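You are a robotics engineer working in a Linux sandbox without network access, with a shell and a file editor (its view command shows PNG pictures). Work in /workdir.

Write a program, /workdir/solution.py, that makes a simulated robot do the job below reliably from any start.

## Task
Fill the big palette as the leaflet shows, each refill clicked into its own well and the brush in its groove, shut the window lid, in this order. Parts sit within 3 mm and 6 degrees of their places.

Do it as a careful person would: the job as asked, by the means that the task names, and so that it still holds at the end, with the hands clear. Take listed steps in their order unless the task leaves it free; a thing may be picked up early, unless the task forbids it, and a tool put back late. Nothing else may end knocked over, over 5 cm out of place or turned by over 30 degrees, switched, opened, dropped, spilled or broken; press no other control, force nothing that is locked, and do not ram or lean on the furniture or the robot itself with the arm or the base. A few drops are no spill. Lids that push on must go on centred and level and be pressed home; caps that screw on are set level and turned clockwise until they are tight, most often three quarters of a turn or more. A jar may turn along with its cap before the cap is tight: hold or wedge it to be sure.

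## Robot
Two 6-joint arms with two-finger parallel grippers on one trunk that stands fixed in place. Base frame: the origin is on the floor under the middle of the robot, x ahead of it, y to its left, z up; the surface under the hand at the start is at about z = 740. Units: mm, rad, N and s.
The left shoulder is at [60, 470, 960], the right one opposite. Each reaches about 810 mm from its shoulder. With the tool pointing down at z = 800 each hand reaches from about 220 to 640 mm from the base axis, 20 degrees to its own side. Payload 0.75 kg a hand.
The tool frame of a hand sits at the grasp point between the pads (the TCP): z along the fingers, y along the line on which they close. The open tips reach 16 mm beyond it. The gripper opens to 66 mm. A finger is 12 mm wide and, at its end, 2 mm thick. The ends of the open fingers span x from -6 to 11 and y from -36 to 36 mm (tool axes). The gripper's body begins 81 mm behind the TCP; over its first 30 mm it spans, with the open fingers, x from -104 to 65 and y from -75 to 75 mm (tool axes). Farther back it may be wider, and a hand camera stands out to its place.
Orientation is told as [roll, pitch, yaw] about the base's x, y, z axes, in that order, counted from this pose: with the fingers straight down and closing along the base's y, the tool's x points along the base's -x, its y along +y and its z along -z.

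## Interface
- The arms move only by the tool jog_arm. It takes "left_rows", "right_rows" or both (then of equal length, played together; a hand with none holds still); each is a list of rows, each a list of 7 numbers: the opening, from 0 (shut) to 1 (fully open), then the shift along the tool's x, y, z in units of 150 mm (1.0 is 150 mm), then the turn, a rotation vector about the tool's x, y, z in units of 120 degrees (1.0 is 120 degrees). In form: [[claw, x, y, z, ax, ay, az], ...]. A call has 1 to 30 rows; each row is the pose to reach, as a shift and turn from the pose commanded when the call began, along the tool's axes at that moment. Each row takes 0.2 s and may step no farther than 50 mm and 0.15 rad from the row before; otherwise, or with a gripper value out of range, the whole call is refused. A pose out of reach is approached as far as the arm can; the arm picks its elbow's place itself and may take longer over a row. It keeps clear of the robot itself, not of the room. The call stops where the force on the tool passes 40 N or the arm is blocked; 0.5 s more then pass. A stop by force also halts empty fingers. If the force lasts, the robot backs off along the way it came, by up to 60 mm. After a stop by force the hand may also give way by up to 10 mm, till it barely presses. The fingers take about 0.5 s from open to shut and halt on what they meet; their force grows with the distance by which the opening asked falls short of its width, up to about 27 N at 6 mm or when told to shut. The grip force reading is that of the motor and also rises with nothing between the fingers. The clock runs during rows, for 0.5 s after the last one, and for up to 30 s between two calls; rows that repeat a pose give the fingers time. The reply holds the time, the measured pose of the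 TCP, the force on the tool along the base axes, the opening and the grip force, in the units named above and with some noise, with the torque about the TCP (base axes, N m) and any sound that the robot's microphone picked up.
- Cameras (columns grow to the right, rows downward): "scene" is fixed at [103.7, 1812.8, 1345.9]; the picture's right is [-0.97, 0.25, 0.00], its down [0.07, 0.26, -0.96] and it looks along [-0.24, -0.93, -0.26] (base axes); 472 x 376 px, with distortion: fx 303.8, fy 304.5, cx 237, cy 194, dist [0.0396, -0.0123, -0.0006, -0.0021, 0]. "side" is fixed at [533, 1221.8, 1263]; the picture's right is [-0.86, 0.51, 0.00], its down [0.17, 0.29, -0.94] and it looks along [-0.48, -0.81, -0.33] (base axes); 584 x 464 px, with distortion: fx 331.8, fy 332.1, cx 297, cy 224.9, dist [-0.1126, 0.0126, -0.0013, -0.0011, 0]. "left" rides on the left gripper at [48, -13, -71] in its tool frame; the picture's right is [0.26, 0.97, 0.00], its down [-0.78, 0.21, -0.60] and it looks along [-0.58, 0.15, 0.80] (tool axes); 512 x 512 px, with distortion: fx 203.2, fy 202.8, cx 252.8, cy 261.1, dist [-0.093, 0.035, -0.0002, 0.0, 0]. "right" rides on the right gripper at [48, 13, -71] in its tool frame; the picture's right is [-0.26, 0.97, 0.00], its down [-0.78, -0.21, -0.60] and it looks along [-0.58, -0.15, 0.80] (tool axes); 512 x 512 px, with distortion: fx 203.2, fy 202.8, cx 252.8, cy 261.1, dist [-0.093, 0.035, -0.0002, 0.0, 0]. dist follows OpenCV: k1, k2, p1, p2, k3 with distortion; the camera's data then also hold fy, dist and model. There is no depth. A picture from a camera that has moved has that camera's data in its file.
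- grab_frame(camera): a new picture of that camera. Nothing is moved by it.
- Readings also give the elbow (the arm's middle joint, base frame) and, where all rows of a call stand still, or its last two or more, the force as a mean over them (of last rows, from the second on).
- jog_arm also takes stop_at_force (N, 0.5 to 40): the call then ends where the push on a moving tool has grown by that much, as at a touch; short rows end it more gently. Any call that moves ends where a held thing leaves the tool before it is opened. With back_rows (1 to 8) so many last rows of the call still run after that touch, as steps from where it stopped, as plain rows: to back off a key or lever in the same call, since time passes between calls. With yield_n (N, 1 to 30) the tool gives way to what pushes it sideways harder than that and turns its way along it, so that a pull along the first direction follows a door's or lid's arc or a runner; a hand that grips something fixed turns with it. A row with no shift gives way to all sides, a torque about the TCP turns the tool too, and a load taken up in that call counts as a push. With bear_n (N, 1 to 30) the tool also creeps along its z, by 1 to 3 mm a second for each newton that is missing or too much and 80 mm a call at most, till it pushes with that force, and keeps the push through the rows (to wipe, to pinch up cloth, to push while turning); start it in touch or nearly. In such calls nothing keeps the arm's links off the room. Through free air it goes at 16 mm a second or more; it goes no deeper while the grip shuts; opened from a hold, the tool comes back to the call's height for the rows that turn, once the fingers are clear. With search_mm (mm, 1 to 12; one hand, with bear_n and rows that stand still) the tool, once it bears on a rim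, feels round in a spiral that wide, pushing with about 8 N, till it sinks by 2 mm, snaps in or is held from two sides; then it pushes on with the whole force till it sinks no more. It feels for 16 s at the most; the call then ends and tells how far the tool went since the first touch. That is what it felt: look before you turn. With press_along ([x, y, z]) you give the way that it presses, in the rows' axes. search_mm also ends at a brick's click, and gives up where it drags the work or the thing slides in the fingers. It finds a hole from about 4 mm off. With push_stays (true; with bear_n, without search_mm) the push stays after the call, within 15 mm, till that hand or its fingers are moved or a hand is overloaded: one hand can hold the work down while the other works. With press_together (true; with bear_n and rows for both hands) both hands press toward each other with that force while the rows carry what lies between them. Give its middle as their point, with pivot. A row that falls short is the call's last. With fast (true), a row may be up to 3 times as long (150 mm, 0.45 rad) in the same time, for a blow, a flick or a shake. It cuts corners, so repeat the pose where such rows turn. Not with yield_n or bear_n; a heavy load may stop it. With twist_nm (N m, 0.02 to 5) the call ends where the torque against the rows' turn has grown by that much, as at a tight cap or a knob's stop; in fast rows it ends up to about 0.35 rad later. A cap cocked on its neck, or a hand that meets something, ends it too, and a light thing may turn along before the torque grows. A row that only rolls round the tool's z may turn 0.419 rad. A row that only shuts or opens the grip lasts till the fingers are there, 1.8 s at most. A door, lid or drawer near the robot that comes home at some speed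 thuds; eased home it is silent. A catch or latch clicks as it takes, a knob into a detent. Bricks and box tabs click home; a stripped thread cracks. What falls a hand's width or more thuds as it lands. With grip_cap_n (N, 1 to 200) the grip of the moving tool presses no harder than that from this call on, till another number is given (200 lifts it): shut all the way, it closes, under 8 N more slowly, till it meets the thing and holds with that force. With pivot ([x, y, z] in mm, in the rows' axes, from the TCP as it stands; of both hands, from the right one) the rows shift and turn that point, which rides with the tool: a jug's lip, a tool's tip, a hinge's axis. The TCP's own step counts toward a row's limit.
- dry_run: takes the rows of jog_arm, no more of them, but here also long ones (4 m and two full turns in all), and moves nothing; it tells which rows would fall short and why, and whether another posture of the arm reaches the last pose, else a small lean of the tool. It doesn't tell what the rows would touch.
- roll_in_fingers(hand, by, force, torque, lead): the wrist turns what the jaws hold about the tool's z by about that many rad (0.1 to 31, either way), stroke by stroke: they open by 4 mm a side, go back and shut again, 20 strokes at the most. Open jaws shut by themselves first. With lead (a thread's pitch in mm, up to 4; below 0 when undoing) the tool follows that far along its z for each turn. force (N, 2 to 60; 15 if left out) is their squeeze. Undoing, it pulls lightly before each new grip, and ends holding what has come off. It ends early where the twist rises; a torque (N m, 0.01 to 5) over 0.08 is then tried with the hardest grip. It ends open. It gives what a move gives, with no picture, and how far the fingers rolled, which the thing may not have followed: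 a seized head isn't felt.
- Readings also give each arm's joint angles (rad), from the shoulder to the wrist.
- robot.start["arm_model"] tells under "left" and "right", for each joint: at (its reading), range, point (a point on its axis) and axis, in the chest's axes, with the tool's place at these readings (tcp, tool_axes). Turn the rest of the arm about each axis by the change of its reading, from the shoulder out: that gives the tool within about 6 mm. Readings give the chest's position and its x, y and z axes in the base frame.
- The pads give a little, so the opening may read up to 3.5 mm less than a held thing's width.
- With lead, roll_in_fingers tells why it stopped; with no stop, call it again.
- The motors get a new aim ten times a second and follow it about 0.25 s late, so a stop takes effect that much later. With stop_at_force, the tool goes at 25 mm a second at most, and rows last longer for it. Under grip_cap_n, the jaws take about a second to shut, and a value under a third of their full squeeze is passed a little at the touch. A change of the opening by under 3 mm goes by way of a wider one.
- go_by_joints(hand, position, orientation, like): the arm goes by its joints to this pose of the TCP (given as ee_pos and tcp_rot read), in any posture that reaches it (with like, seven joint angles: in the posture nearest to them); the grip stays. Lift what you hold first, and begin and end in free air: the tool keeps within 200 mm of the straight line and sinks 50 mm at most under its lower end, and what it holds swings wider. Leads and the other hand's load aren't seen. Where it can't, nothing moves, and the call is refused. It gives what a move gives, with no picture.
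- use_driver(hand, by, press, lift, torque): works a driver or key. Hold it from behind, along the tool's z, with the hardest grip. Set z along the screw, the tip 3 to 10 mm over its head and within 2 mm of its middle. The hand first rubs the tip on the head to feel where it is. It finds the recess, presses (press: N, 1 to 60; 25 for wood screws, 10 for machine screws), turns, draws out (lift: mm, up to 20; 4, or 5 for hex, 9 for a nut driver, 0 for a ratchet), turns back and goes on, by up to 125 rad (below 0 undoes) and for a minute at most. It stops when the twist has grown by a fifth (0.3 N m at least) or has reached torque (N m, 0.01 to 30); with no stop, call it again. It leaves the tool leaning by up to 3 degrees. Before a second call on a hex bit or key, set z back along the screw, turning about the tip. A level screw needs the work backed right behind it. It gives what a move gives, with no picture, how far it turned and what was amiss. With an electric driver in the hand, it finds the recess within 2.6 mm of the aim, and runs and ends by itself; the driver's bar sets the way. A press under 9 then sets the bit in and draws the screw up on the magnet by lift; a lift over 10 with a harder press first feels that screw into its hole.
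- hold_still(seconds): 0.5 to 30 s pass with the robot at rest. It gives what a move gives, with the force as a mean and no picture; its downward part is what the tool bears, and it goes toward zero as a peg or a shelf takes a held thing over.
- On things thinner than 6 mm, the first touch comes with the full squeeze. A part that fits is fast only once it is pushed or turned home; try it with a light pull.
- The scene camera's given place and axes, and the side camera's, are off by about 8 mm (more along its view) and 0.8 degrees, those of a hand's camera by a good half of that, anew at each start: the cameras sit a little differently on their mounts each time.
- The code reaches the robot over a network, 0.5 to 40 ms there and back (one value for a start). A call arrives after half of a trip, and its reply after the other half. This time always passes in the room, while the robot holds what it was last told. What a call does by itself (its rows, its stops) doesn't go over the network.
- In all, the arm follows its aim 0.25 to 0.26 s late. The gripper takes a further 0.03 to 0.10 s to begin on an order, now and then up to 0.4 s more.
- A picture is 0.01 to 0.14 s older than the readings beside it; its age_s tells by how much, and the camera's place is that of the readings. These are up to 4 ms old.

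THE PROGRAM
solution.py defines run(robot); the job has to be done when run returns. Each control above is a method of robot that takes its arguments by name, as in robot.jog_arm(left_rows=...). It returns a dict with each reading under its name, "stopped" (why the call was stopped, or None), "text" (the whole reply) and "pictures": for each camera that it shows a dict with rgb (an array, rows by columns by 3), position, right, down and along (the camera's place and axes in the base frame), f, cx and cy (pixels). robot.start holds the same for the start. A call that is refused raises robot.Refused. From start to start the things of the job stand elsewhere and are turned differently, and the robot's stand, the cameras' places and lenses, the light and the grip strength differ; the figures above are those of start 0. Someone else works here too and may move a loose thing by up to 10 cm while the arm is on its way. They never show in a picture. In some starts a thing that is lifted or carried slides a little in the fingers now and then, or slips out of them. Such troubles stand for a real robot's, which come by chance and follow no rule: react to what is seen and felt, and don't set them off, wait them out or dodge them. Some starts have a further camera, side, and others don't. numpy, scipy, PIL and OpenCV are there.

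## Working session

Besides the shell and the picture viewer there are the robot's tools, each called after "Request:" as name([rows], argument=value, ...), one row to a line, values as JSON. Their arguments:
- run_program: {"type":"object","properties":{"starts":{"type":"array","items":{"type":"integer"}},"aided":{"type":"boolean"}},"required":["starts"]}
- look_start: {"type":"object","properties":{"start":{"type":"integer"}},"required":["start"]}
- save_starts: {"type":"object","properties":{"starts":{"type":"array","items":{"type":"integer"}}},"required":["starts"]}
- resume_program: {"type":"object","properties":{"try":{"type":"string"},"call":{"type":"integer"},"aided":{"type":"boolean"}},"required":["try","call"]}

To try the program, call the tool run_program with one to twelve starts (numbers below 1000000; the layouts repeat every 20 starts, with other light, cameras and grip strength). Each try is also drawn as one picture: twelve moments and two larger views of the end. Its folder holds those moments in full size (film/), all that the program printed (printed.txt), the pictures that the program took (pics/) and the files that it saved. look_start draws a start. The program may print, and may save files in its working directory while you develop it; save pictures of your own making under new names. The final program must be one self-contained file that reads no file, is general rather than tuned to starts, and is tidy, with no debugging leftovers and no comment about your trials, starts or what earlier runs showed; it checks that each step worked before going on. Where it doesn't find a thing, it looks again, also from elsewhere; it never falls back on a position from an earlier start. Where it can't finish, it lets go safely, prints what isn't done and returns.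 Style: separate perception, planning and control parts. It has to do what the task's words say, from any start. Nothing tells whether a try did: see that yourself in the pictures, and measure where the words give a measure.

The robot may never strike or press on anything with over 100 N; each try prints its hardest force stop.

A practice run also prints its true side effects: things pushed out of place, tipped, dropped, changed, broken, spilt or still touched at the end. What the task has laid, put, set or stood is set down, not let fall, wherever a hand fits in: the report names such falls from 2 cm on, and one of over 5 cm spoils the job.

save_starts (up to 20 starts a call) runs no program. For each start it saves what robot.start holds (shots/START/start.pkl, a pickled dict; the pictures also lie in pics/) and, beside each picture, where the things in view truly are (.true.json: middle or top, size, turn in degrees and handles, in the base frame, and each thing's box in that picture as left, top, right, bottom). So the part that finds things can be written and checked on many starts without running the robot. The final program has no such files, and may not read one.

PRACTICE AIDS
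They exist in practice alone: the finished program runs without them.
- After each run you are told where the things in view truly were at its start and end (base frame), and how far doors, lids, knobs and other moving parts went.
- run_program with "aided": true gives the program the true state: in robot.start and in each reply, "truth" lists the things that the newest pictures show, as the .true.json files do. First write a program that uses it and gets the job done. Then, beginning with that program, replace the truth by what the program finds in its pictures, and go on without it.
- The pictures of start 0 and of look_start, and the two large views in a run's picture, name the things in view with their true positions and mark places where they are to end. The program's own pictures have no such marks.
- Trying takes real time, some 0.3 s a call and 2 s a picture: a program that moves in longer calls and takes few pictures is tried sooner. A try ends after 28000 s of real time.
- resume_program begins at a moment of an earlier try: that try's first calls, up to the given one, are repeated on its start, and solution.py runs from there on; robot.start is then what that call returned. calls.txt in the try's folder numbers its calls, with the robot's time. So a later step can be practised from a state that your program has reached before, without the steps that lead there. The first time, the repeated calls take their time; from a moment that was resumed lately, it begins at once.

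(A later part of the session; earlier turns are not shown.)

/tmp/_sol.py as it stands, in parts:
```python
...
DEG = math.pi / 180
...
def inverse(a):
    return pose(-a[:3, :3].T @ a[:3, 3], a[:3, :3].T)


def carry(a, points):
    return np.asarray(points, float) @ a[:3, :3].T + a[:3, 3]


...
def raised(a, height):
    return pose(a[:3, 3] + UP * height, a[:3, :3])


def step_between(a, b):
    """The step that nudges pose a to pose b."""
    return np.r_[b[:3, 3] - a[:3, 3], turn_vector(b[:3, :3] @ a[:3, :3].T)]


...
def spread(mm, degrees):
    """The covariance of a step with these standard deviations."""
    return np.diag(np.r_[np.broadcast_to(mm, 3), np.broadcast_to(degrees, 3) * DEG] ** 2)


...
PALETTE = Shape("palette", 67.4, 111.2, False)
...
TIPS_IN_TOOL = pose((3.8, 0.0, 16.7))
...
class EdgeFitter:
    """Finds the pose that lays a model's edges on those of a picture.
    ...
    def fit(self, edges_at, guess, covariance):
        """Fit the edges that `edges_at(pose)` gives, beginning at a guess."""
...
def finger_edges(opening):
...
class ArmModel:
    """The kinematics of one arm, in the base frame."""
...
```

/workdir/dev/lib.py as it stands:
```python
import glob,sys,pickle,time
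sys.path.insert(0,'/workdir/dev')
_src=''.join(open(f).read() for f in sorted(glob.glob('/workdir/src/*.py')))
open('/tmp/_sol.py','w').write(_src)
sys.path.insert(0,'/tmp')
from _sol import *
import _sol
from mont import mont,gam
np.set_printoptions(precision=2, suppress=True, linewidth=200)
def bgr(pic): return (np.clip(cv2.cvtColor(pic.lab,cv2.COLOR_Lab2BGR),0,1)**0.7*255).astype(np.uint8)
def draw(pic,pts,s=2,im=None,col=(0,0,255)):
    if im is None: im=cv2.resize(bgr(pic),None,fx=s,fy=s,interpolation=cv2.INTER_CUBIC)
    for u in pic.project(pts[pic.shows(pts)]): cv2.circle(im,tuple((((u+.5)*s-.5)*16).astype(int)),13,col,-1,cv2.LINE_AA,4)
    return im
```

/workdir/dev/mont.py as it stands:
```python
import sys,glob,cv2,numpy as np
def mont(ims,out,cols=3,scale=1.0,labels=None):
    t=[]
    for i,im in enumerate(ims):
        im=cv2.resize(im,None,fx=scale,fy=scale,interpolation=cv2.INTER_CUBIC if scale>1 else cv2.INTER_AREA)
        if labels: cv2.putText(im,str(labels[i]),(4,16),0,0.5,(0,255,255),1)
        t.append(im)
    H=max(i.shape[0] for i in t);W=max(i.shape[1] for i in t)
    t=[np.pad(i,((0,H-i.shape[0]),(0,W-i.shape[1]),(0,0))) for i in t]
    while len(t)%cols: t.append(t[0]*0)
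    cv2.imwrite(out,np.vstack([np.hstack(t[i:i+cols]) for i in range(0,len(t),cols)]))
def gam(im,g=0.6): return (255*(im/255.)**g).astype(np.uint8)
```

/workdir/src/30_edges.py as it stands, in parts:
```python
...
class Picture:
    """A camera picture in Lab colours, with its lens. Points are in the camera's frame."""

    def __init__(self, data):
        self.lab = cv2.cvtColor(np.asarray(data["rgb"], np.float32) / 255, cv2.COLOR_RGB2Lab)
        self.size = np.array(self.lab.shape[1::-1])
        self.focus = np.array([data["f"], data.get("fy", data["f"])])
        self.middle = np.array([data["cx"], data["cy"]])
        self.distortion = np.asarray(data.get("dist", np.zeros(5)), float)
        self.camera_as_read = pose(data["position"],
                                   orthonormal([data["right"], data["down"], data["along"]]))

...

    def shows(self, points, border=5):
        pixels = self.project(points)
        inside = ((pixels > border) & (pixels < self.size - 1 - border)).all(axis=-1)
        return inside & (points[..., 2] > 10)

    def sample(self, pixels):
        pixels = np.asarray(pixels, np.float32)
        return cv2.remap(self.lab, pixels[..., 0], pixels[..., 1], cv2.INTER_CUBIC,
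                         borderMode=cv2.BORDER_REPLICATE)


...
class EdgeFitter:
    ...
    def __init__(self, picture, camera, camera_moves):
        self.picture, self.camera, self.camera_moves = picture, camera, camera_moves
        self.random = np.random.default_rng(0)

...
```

Request:
run_program(starts=[0], aided=true)

```text
start 0: the program ran to its end; ended at 45 s after 30 calls; force stops 0; side effects: none; picture: runs/013_start0/film.png
truly, at the start (base frame, mm): pink eye brush middle [375.0, -330.0, 761.0], turned 0.0 degrees; pearl highlighter refill middle [375.0, 172.0, 759.0], turned -90.0 degrees; gold highlighter refill middle [285.0, 105.0, 759.0], turned -90.0 degrees; copper highlighter refill middle [465.0, 172.0, 759.0], turned -90.0 degrees; rose highlighter refill middle [465.0, 105.0, 759.0], turned -90.0 degrees; lilac highlighter refill middle [285.0, 172.0, 759.0], turned -90.0 degrees; bronze highlighter refill middle [375.0, 105.0, 759.0], turned -90.0 degrees; ivory eyeshadow refill middle [375.0, -272.0, 759.0], turned 90.0 degrees; peach eyeshadow refill middle [409.0, -212.0, 759.0], turned 90.0 degrees; cherry eyeshadow refill middle [443.0, -272.0, 759.0], turned 90.0 degrees; plum eyeshadow refill middle [273.0, -212.0, 759.0], turned 90.0 degrees; navy eyeshadow refill middle [307.0, -272.0, 759.0], turned 90.0 degrees; moss eyeshadow refill middle [477.0, -212.0, 759.0], turned 90.0 degrees; charcoal eyeshadow refill middle [341.0, -212.0, 759.0], turned 90.0 degrees; window lid middle [445.0, -60.0, 750.0], turned to 180.0 degrees (shut 0.0, open 180.0); big refill palette middle [307.0, -60.0, 754.0], turned -90.0 degrees
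truly, at the end (base frame, mm): pink eye brush middle [375.0, -330.0, 761.0], turned 0.0 degrees; pearl highlighter refill middle [375.0, 172.0, 759.0], turned -90.0 degrees; gold highlighter refill middle [285.0, 105.0, 759.0], turned -90.0 degrees; copper highlighter refill middle [465.0, 172.0, 759.0], turned -90.0 degrees; rose highlighter refill middle [465.0, 105.0, 759.0], turned -90.0 degrees; lilac highlighter refill middle [285.0, 172.0, 759.0], turned -90.0 degrees; bronze highlighter refill middle [375.0, 105.0, 759.0], turned -90.0 degrees; ivory eyeshadow refill middle [375.0, -272.0, 759.0], turned 90.0 degrees; peach eyeshadow refill middle [409.0, -212.0, 759.0], turned 90.0 degrees; cherry eyeshadow refill middle [443.0, -272.0, 759.0], turned 90.0 degrees; plum eyeshadow refill middle [273.0, -212.0, 759.0], turned 90.0 degrees; moss eyeshadow refill middle [477.0, -212.0, 759.0], turned 90.0 degrees; charcoal eyeshadow refill middle [341.0, -212.0, 759.0], turned 90.0 degrees; window lid middle [445.0, -60.0, 750.0], turned to 180.0 degrees (shut 0.0, open 180.0); big refill palette middle [307.0, -60.0, 754.0], turned -90.0 degrees; beige work board middle [375.0, -60.0, 750.0], turned -90.0 degrees
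truly, parts that move: window lid turns from 0 (shut) to 180 (open) degrees: 180 at the start, 180 to 180 on the way, 180 at the end
400 120   99   99  -99 |   -3   -6   -0  -13   -2   10 F [1. 3.] 
400 60   99   59  -99 |   -3   -6   -8  -11    5    3 F [1. 4.] 
480 60   99  -99   99 |   -2   -9   18  -13   -8    6 F [-11.   0.] 
560 60   99  -99   99 |   -1   -1    8  -14   -1    2 F [-16.   1.] 
520 60  -99   99  -99 |   -2   25   -4  -15    2    2 F [16. -3.] 
440 60  -99   99  -99 |   -2   25  -17  -14    9    8 F [10. -2.] 
360 60  -99   99  -99 |   -4   18  -12  -15    5    6 F [ 8. -4.] 
400 60   79  -99   61 |   -3   -4    7  -15   -2    6 F [-8.  1.] 
400 40   37    3  -52 |   -2   -9   -4  -16    2    9 F [1. 4.] 
400 36   12    2  -11 |   -3   -6   -4  -15    1    7 F [1. 3.] 
400 32    9    1  -11 |   -3   -5   -5  -14    1    6 F [-1.  3.] 
400 60  -40   -3   75 |   -3   13   10  -16   -1    7 F [ 2. -6.] 
540 60   99  -99   99 |   -0    0    2  -15    3    8 F [-14.   1.] 
540 40   29   -2  -35 |   -1    2  -18  -15   13    5 F [0. 3.] 
540 36    4    7  -11 |   -1   -0  -14  -15   11    5 F [1. 4.] 
540 32    6    5  -14 |   -0   -0  -11  -16    5    6 F [0. 4.] 
540 60  -13   -7   58 |   -0   26    5  -16    0    5 F [ 2. -5.] 
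400 60  -99   99  -99 |   -2   18   -1  -16   -3    7 F [ 9. -4.] 
400 40   21    8  -51 |   -2   -3   -7  -15    1    7 F [1. 3.] 
400 36   11    1   -7 |   -2   -1   -9  -15    5    7 F [-1.  3.] 
400 32    7    1  -12 |   -2   -3  -10  -15    4    8 F [1. 4.] 
400 60  -36   -1   68 |   -2   21    7  -16   -5    8 F [-1. -6.] 
540 60   99  -99   99 |   -0    2   -3  -15    6    4 F [-14.   1.] 
540 40   30   -1  -40 |    0    5  -22  -16   11    5 F [2. 4.] 
540 36    6    6  -12 |   -0    5  -19  -16    7    5 F [1. 4.] 
540 32    3    9  -12 |   -0    2  -13  -16    4    5 F [1. 4.] 
540 60  -11   -3   55 |   -1   30    8  -15   -3    4 F [ 2. -5.] 
240 60  -99   99  -99 |   -1  151 -241  -16   95   12 F [ 7. -3.] 
400 60   99  -99   99 |    4  148 -291  -17  145   16 F [-10.   1.]
```

```bash
cd /workdir; cat > dev/b5.py <<'E'
from lib import *
for s in range(20):
    st=pickle.load(open(f'shots/{s}/start.pkl','rb'))
    print(s,*[np.round(st[k]).astype(int) for k in('left_ee_pos','right_ee_pos','chest position')],np.round(np.r_[st['left_tcp_rot'],st['right_tcp_rot']],1)+0)
print(cv2.__version__,hasattr(cv2,'approxPolyN'))
ims=[gam(cv2.imread(f'shots/{s}/pics/000_left.png'),.7) for s in range(20)]
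mont(ims,'v/a.png',5,.6,list(range(20)))
E
python dev/b5.py
```

```text
0 [ 348   59 1001] [ 399 -311 1034] [  0   0 960] [0. 0. 0. 0. 0. 0.]
1 [ 352   12 1000] [ 334 -326 1064] [  0   0 960] [0. 0. 0. 0. 0. 0.]
2 [ 338  101 1002] [ 327 -261 1119] [  0   0 960] [0. 0. 0. 0. 0. 0.]
3 [ 349   49 1001] [ 325 -264 1108] [  0   0 960] [0. 0. 0. 0. 0. 0.]
4 [ 289    8 1052] [ 386 -344 1073] [  0   0 960] [0. 0. 0. 0. 0. 0.]
5 [ 349   47 1001] [ 353 -224 1040] [  0   0 960] [0. 0. 0. 0. 0. 0.]
6 [ 344   75 1001] [ 386 -313 1058] [  0   0 960] [0. 0. 0. 0. 0. 0.]
7 [ 288  -15 1000] [ 313 -370 1097] [  0   0 960] [0. 0. 0. 0. 0. 0.]
8 [ 287  -18 1000] [ 318 -321 1130] [  0   0 960] [0. 0. 0. 0. 0. 0.]
9 [ 339  100 1002] [ 360 -212 1041] [  0   0 960] [0. 0. 0. 0. 0. 0.]
10 [ 351   35 1000] [ 302 -186 1110] [  0   0 960] [0. 0. 0. 0. 0. 0.]
11 [ 282   61 1076] [ 358 -260 1027] [  0   0 960] [0. 0. 0. 0. 0. 0.]
12 [ 345   77 1022] [ 402 -332 1073] [  0   0 960] [0. 0. 0. 0. 0. 0.]
13 [ 345   74 1001] [ 432 -346 1037] [  0   0 960] [0. 0. 0. 0. 0. 0.]
14 [ 350   48 1001] [ 340 -243 1041] [  0   0 960] [0. 0. 0. 0. 0. 0.]
15 [ 352   17 1000] [ 328 -357 1115] [  0   0 960] [0. 0. 0. 0. 0. 0.]
16 [ 288   27 1054] [ 433 -305 1026] [  0   0 960] [0. 0. 0. 0. 0. 0.]
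17 [ 350   44 1001] [ 372 -287 1058] [  0   0 960] [0. 0. 0. 0. 0. 0.]
18 [ 343   80 1002] [ 351 -227 1063] [  0   0 960] [0. 0. 0. 0. 0. 0.]
19 [ 287   35 1055] [ 341 -243 1103] [  0   0 960] [0. 0. 0. 0. 0. 0.]
4.12.0 True
```

View /workdir/v/a.png

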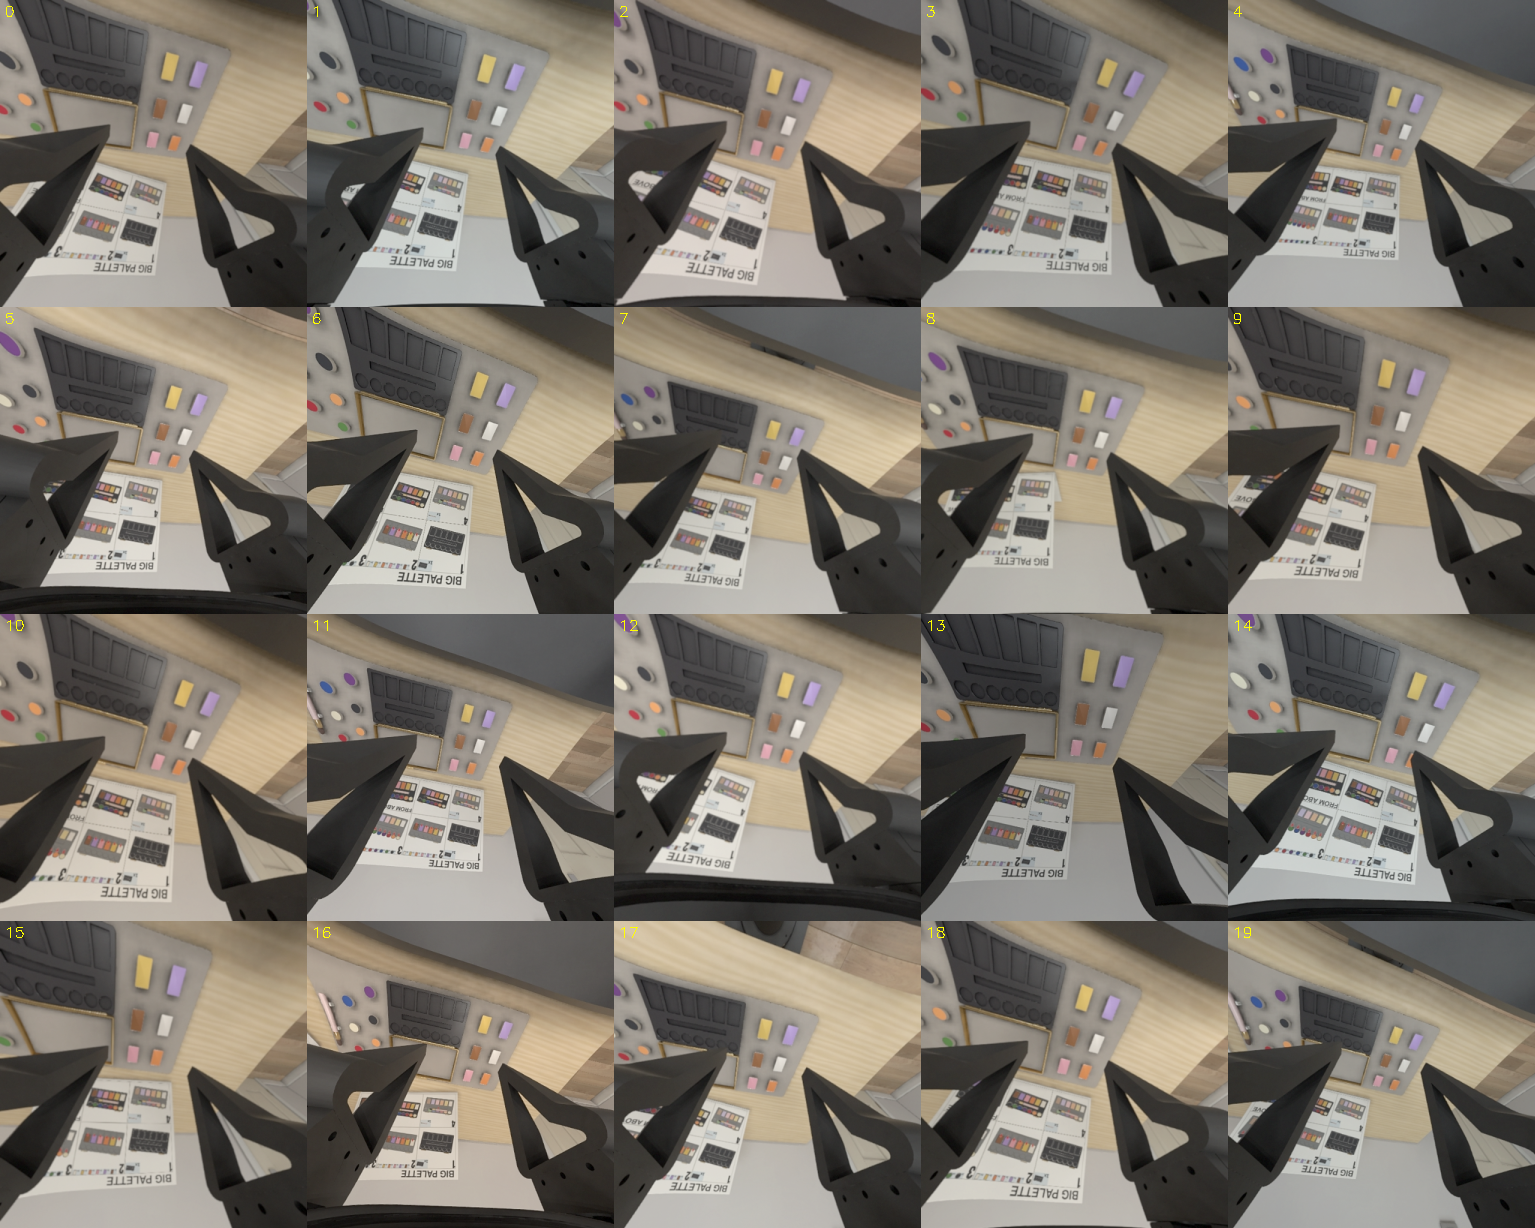

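```bash
cd /workdir; cp -r src /workdir/dev/src_v1; python - <<'E'
import re
p='src/30_edges.py';s=open(p).read()
s=s.replace('''    def __init__(self, data):
        self.lab = cv2.cvtColor(np.asarray(data["rgb"], np.float32) / 255, cv2.COLOR_RGB2Lab)
''','''    def __init__(self, data, gain):
        self.rgb = np.clip(np.asarray(data["rgb"]) / 255 * gain, 0, 1).astype(np.float32)
        self.lab = cv2.cvtColor(self.rgb, cv2.COLOR_RGB2Lab)
''')
s=s.replace('''    def shows(self, points, border=5):''','''    def rays(self, pixels):
        """The points at depth 1 that these pixels show."""
        bent = (np.reshape(pixels, (-1, 1, 2)) - self.middle) / self.focus
        flat = cv2.undistortPoints(bent, np.eye(3), self.distortion)[:, 0]
        return np.c_[flat, np.ones(len(flat))]

    def shows(self, points, border=5):''')
s=s.replace('''    def sample(self, pixels):
        pixels = np.asarray(pixels, np.float32)
        return cv2.remap(self.lab, pixels[..., 0], pixels[..., 1], cv2.INTER_CUBIC,
                         borderMode=cv2.BORDER_REPLICATE)
''','''    def sample(self, pixels, as_rgb=False):
        """The colours at a table of pixels."""
        pixels = np.asarray(pixels, np.float32)
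        return cv2.remap(self.rgb if as_rgb else self.lab, pixels[..., 0], pixels[..., 1],
                         cv2.INTER_CUBIC, borderMode=cv2.BORDER_REPLICATE)
''')
open(p,'w').write(s)
E
cat > src/50_find.py <<'E'


def dark_quadrilaterals(picture, least_area, least_thickness):
    """The corners of the dark four-sided patches, at depth 1, anticlockwise as seen."""
    value = cv2.GaussianBlur(picture.rgb.max(axis=2), (0, 0), 0.6)
    kernel, found = np.ones((least_thickness,) * 2, np.uint8), []
    for level in np.percentile(value, 90) * np.arange(0.2, 0.75, 0.05):
        mask = cv2.morphologyEx((value < level).astype(np.uint8), cv2.MORPH_OPEN, kernel)
        for contour in cv2.findContours(mask, cv2.RETR_LIST, cv2.CHAIN_APPROX_NONE)[0]:
            is_cut = contour.min() == 0 or (contour.max(axis=0) >= picture.size - 1).any()
            if is_cut or len(contour) < 2 * math.sqrt(least_area):
                continue
            hull = cv2.convexHull(picture.rays(contour)[:, :2].astype(np.float32) * 200)
            if len(hull) < 4 or cv2.contourArea(hull) < least_area:
                continue
            corners = cv2.approxPolyN(hull, 4).reshape(-1, 2)
            if cv2.contourArea(hull) > 0.9 * cv2.contourArea(corners):
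                step = -1 if cv2.contourArea(corners, oriented=True) > 0 else 1
                found.append(corners[::step].astype(float) / 200)
    return found
E
cat > dev/b6.py <<'E'
from lib import *
CORN=np.array([(1,1,0),(-1,1,0),(-1,-1,0),(1,-1,0.)])*(PALETTE.half_x,PALETTE.half_y,0)
ims=[]
for s in range(20):
    st=pickle.load(open(f'shots/{s}/start.pkl','rb'));row=[]
    for h in('left','right'):
        pic=Picture(st['pictures'][h],1.);t=time.time();Q=dark_quadrilaterals(pic,2000,5);cam=raised(pic.camera_as_read,-756);ok=[]
        for q in Q:
            d=np.c_[q,np.ones(4)]@cam[:3,:3].T;p=cam[:3,3]-d*cam[2,3]/d[:,2:]
            sd=np.linalg.norm(p-np.roll(p,1,0),axis=1)
            if abs(np.sqrt(sd.prod())/(135*222)-1)<.4: ok.append(sd.round().astype(int).tolist())
        row.append((len(Q),len(ok),ok[len(ok)//2] if ok else None))
    print(s,row,round(time.time()-t,2))
E
python dev/b6.py
```

```text
0 [(15, 1, [191, 104, 212, 110]), (11, 0, None)] 0.05
1 [(20, 0, None), (22, 9, [186, 227, 161, 186])] 0.06
2 [(33, 10, [117, 95, 154, 301]), (8, 2, [224, 116, 189, 281])] 0.11
3 [(12, 0, None), (13, 2, [150, 224, 90, 222])] 0.06
4 [(19, 7, [219, 138, 221, 140]), (11, 0, None)] 0.11
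5 [(18, 6, [226, 139, 221, 136]), (19, 7, [132, 121, 252, 328])] 0.07
6 [(24, 1, [174, 101, 211, 120]), (11, 0, None)] 0.08
7 [(11, 0, None), (18, 7, [129, 113, 220, 286])] 0.06
8 [(19, 8, [215, 131, 209, 135]), (17, 4, [160, 228, 140, 224])] 0.06
9 [(23, 0, None), (13, 0, None)] 0.07
10 [(14, 0, None), (20, 7, [137, 218, 138, 219])] 0.05
11 [(7, 7, [222, 140, 227, 143]), (0, 0, None)] 0.04
12 [(25, 8, [92, 82, 166, 270]), (22, 8, [160, 435, 287, 60])] 0.05
13 [(11, 1, [190, 78, 201, 110]), (24, 11, [358, 154, 104, 176])] 0.06
14 [(20, 0, None), (21, 9, [152, 342, 175, 90])] 0.05
15 [(27, 2, [188, 129, 212, 64]), (29, 2, [226, 106, 187, 277])] 0.05
16 [(17, 6, [201, 135, 220, 140]), (22, 4, [88, 326, 174, 175])] 0.05
17 [(15, 2, [164, 132, 170, 413]), (10, 8, [141, 226, 141, 224])] 0.05
18 [(25, 1, [174, 94, 204, 112]), (12, 0, None)] 0.05
19 [(0, 0, None), (18, 6, [136, 223, 145, 225])] 0.05
```

```bash
cd /workdir; cat > dev/b7.py <<'E'
from lib import *
ims=[]
for s in range(20):
    st=pickle.load(open(f'shots/{s}/start.pkl','rb'));row=[]
    for h in('left','right'):
        M=ArmModel(st,h);g=0.7*255/np.percentile(st['pictures'][h]['rgb'],80)
        pic=Picture(st['pictures'][h],g);m0=inverse(M.rest_tool@TIPS_IN_TOOL)@pic.camera_as_read
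        E=finger_edges(66.);F=EdgeFitter(pic,np.eye(4),True);fs=[]
        for k in range(4):
            f=F.fit(lambda p:E,m0,spread((3.5,3.5,5),0.45));f=F.fit(lambda p:E,f.place,spread((3.5,3.5,5),0.3));fs.append(f)
        f=max(fs,key=lambda f:f.found)
        row.append(([f.found for f in fs],(step_between(m0,f.place)/[1,1,1,DEG,DEG,DEG]).round(1).tolist()))
        if f.found<108: ims.append(draw(pic,carry(inverse(f.place),E.points),1.5)[200:650])
    print(s,*row)
if ims: mont(ims[:4],'v/a.png',2)
E
python dev/b7.py
```

```text
0 ([116, 116, 116, 116], [3.0, 0.6, 0.4, -0.4, -0.0, -0.2]) ([115, 115, 115, 115], [-1.1, -0.3, -1.0, 0.6, 0.1, 0.3])
1 ([116, 116, 116, 116], [5.6, -3.9, -2.5, -0.4, 0.0, -0.0]) ([112, 112, 112, 112], [-0.4, -2.0, -4.2, 0.3, 0.2, -0.3])
2 ([116, 116, 116, 116], [1.7, 0.3, -2.7, -0.1, -0.2, -0.4]) ([116, 116, 116, 116], [-3.4, 2.3, 4.4, 0.4, 0.2, 0.1])
3 ([112, 112, 112, 112], [-3.3, -0.9, 6.0, -0.3, 0.4, -0.4]) ([112, 112, 112, 112], [-3.0, -2.8, 0.1, -0.2, -0.3, 0.1])
4 ([116, 116, 116, 116], [-1.9, 2.7, 0.8, -0.2, -0.3, 0.1]) ([111, 111, 111, 111], [-1.9, -2.7, -2.0, -0.1, -0.2, 0.2])
5 ([115, 115, 115, 115], [2.4, -4.7, -5.5, -0.3, 0.1, -0.5]) ([116, 116, 116, 116], [7.3, 3.0, -0.4, -0.2, 0.1, 0.5])
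6 ([115, 115, 115, 115], [2.0, 0.4, -0.9, -0.5, -0.1, -0.3]) ([113, 113, 113, 113], [-1.2, -4.1, 5.2, 0.8, 0.1, -0.4])
7 ([84, 84, 84, 84], [1.6, 3.9, -0.8, -0.4, 0.1, 0.0]) ([116, 116, 116, 116], [3.1, 2.4, -5.6, -0.1, 0.5, 0.3])
8 ([114, 114, 114, 114], [5.1, -0.4, -1.9, -0.0, -0.1, -0.0]) ([113, 113, 113, 113], [0.7, 2.4, -3.5, 0.2, -0.0, -0.5])
9 ([116, 116, 116, 116], [-2.9, -0.1, 0.3, -0.0, 0.0, -0.2]) ([116, 116, 116, 116], [2.3, 1.6, -2.2, -0.3, -0.0, 0.1])
10 ([113, 113, 113, 113], [-2.1, 2.8, 7.4, -0.3, -0.2, -0.2]) ([116, 116, 116, 116], [8.4, -0.4, -3.8, -0.1, -0.3, -0.0])
11 ([116, 116, 116, 116], [-4.3, 0.0, 6.2, -0.1, 0.1, 0.2]) ([115, 115, 115, 115], [-3.6, -2.3, 14.1, 0.4, 0.1, 0.4])
12 ([115, 115, 115, 115], [0.3, 1.1, -7.5, -0.2, -0.0, 0.0]) ([113, 113, 113, 113], [-3.4, 1.6, -2.0, -0.0, -0.3, 0.5])
13 ([114, 114, 114, 114], [-4.1, 1.0, 11.6, -0.3, -0.6, -0.3]) ([113, 113, 113, 113], [0.7, -3.3, -4.3, -0.1, 0.1, 0.1])
14 ([112, 112, 112, 112], [-2.5, 4.3, -4.4, -0.6, 0.1, -0.3]) ([116, 116, 116, 116], [4.1, -1.7, -5.8, -0.1, 0.2, 0.3])
15 ([114, 114, 114, 114], [-0.4, 1.1, 4.4, 0.0, 0.3, -0.3]) ([115, 115, 115, 115], [-4.3, 3.2, -2.2, -0.1, 0.1, -0.5])
16 ([115, 115, 115, 115], [0.5, -5.1, -4.9, -0.1, 0.3, -0.5]) ([113, 113, 113, 113], [0.5, 2.8, -0.2, -0.4, -0.2, -0.3])
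17 ([102, 102, 102, 102], [3.4, -1.7, 0.8, 0.2, -0.3, -0.3]) ([115, 115, 115, 115], [-4.2, 2.6, 5.2, 0.1, 0.3, -0.2])
18 ([113, 113, 113, 113], [-0.1, 3.3, -2.0, -0.4, 0.2, 0.1]) ([114, 114, 114, 114], [-1.7, -3.7, 4.2, -0.3, 0.1, 0.2])
19 ([103, 103, 103, 103], [-2.0, -1.5, 3.0, -0.0, -0.3, 0.1]) ([116, 116, 116, 116], [1.6, -1.4, 1.4, -0.6, -0.3, 0.4])
```

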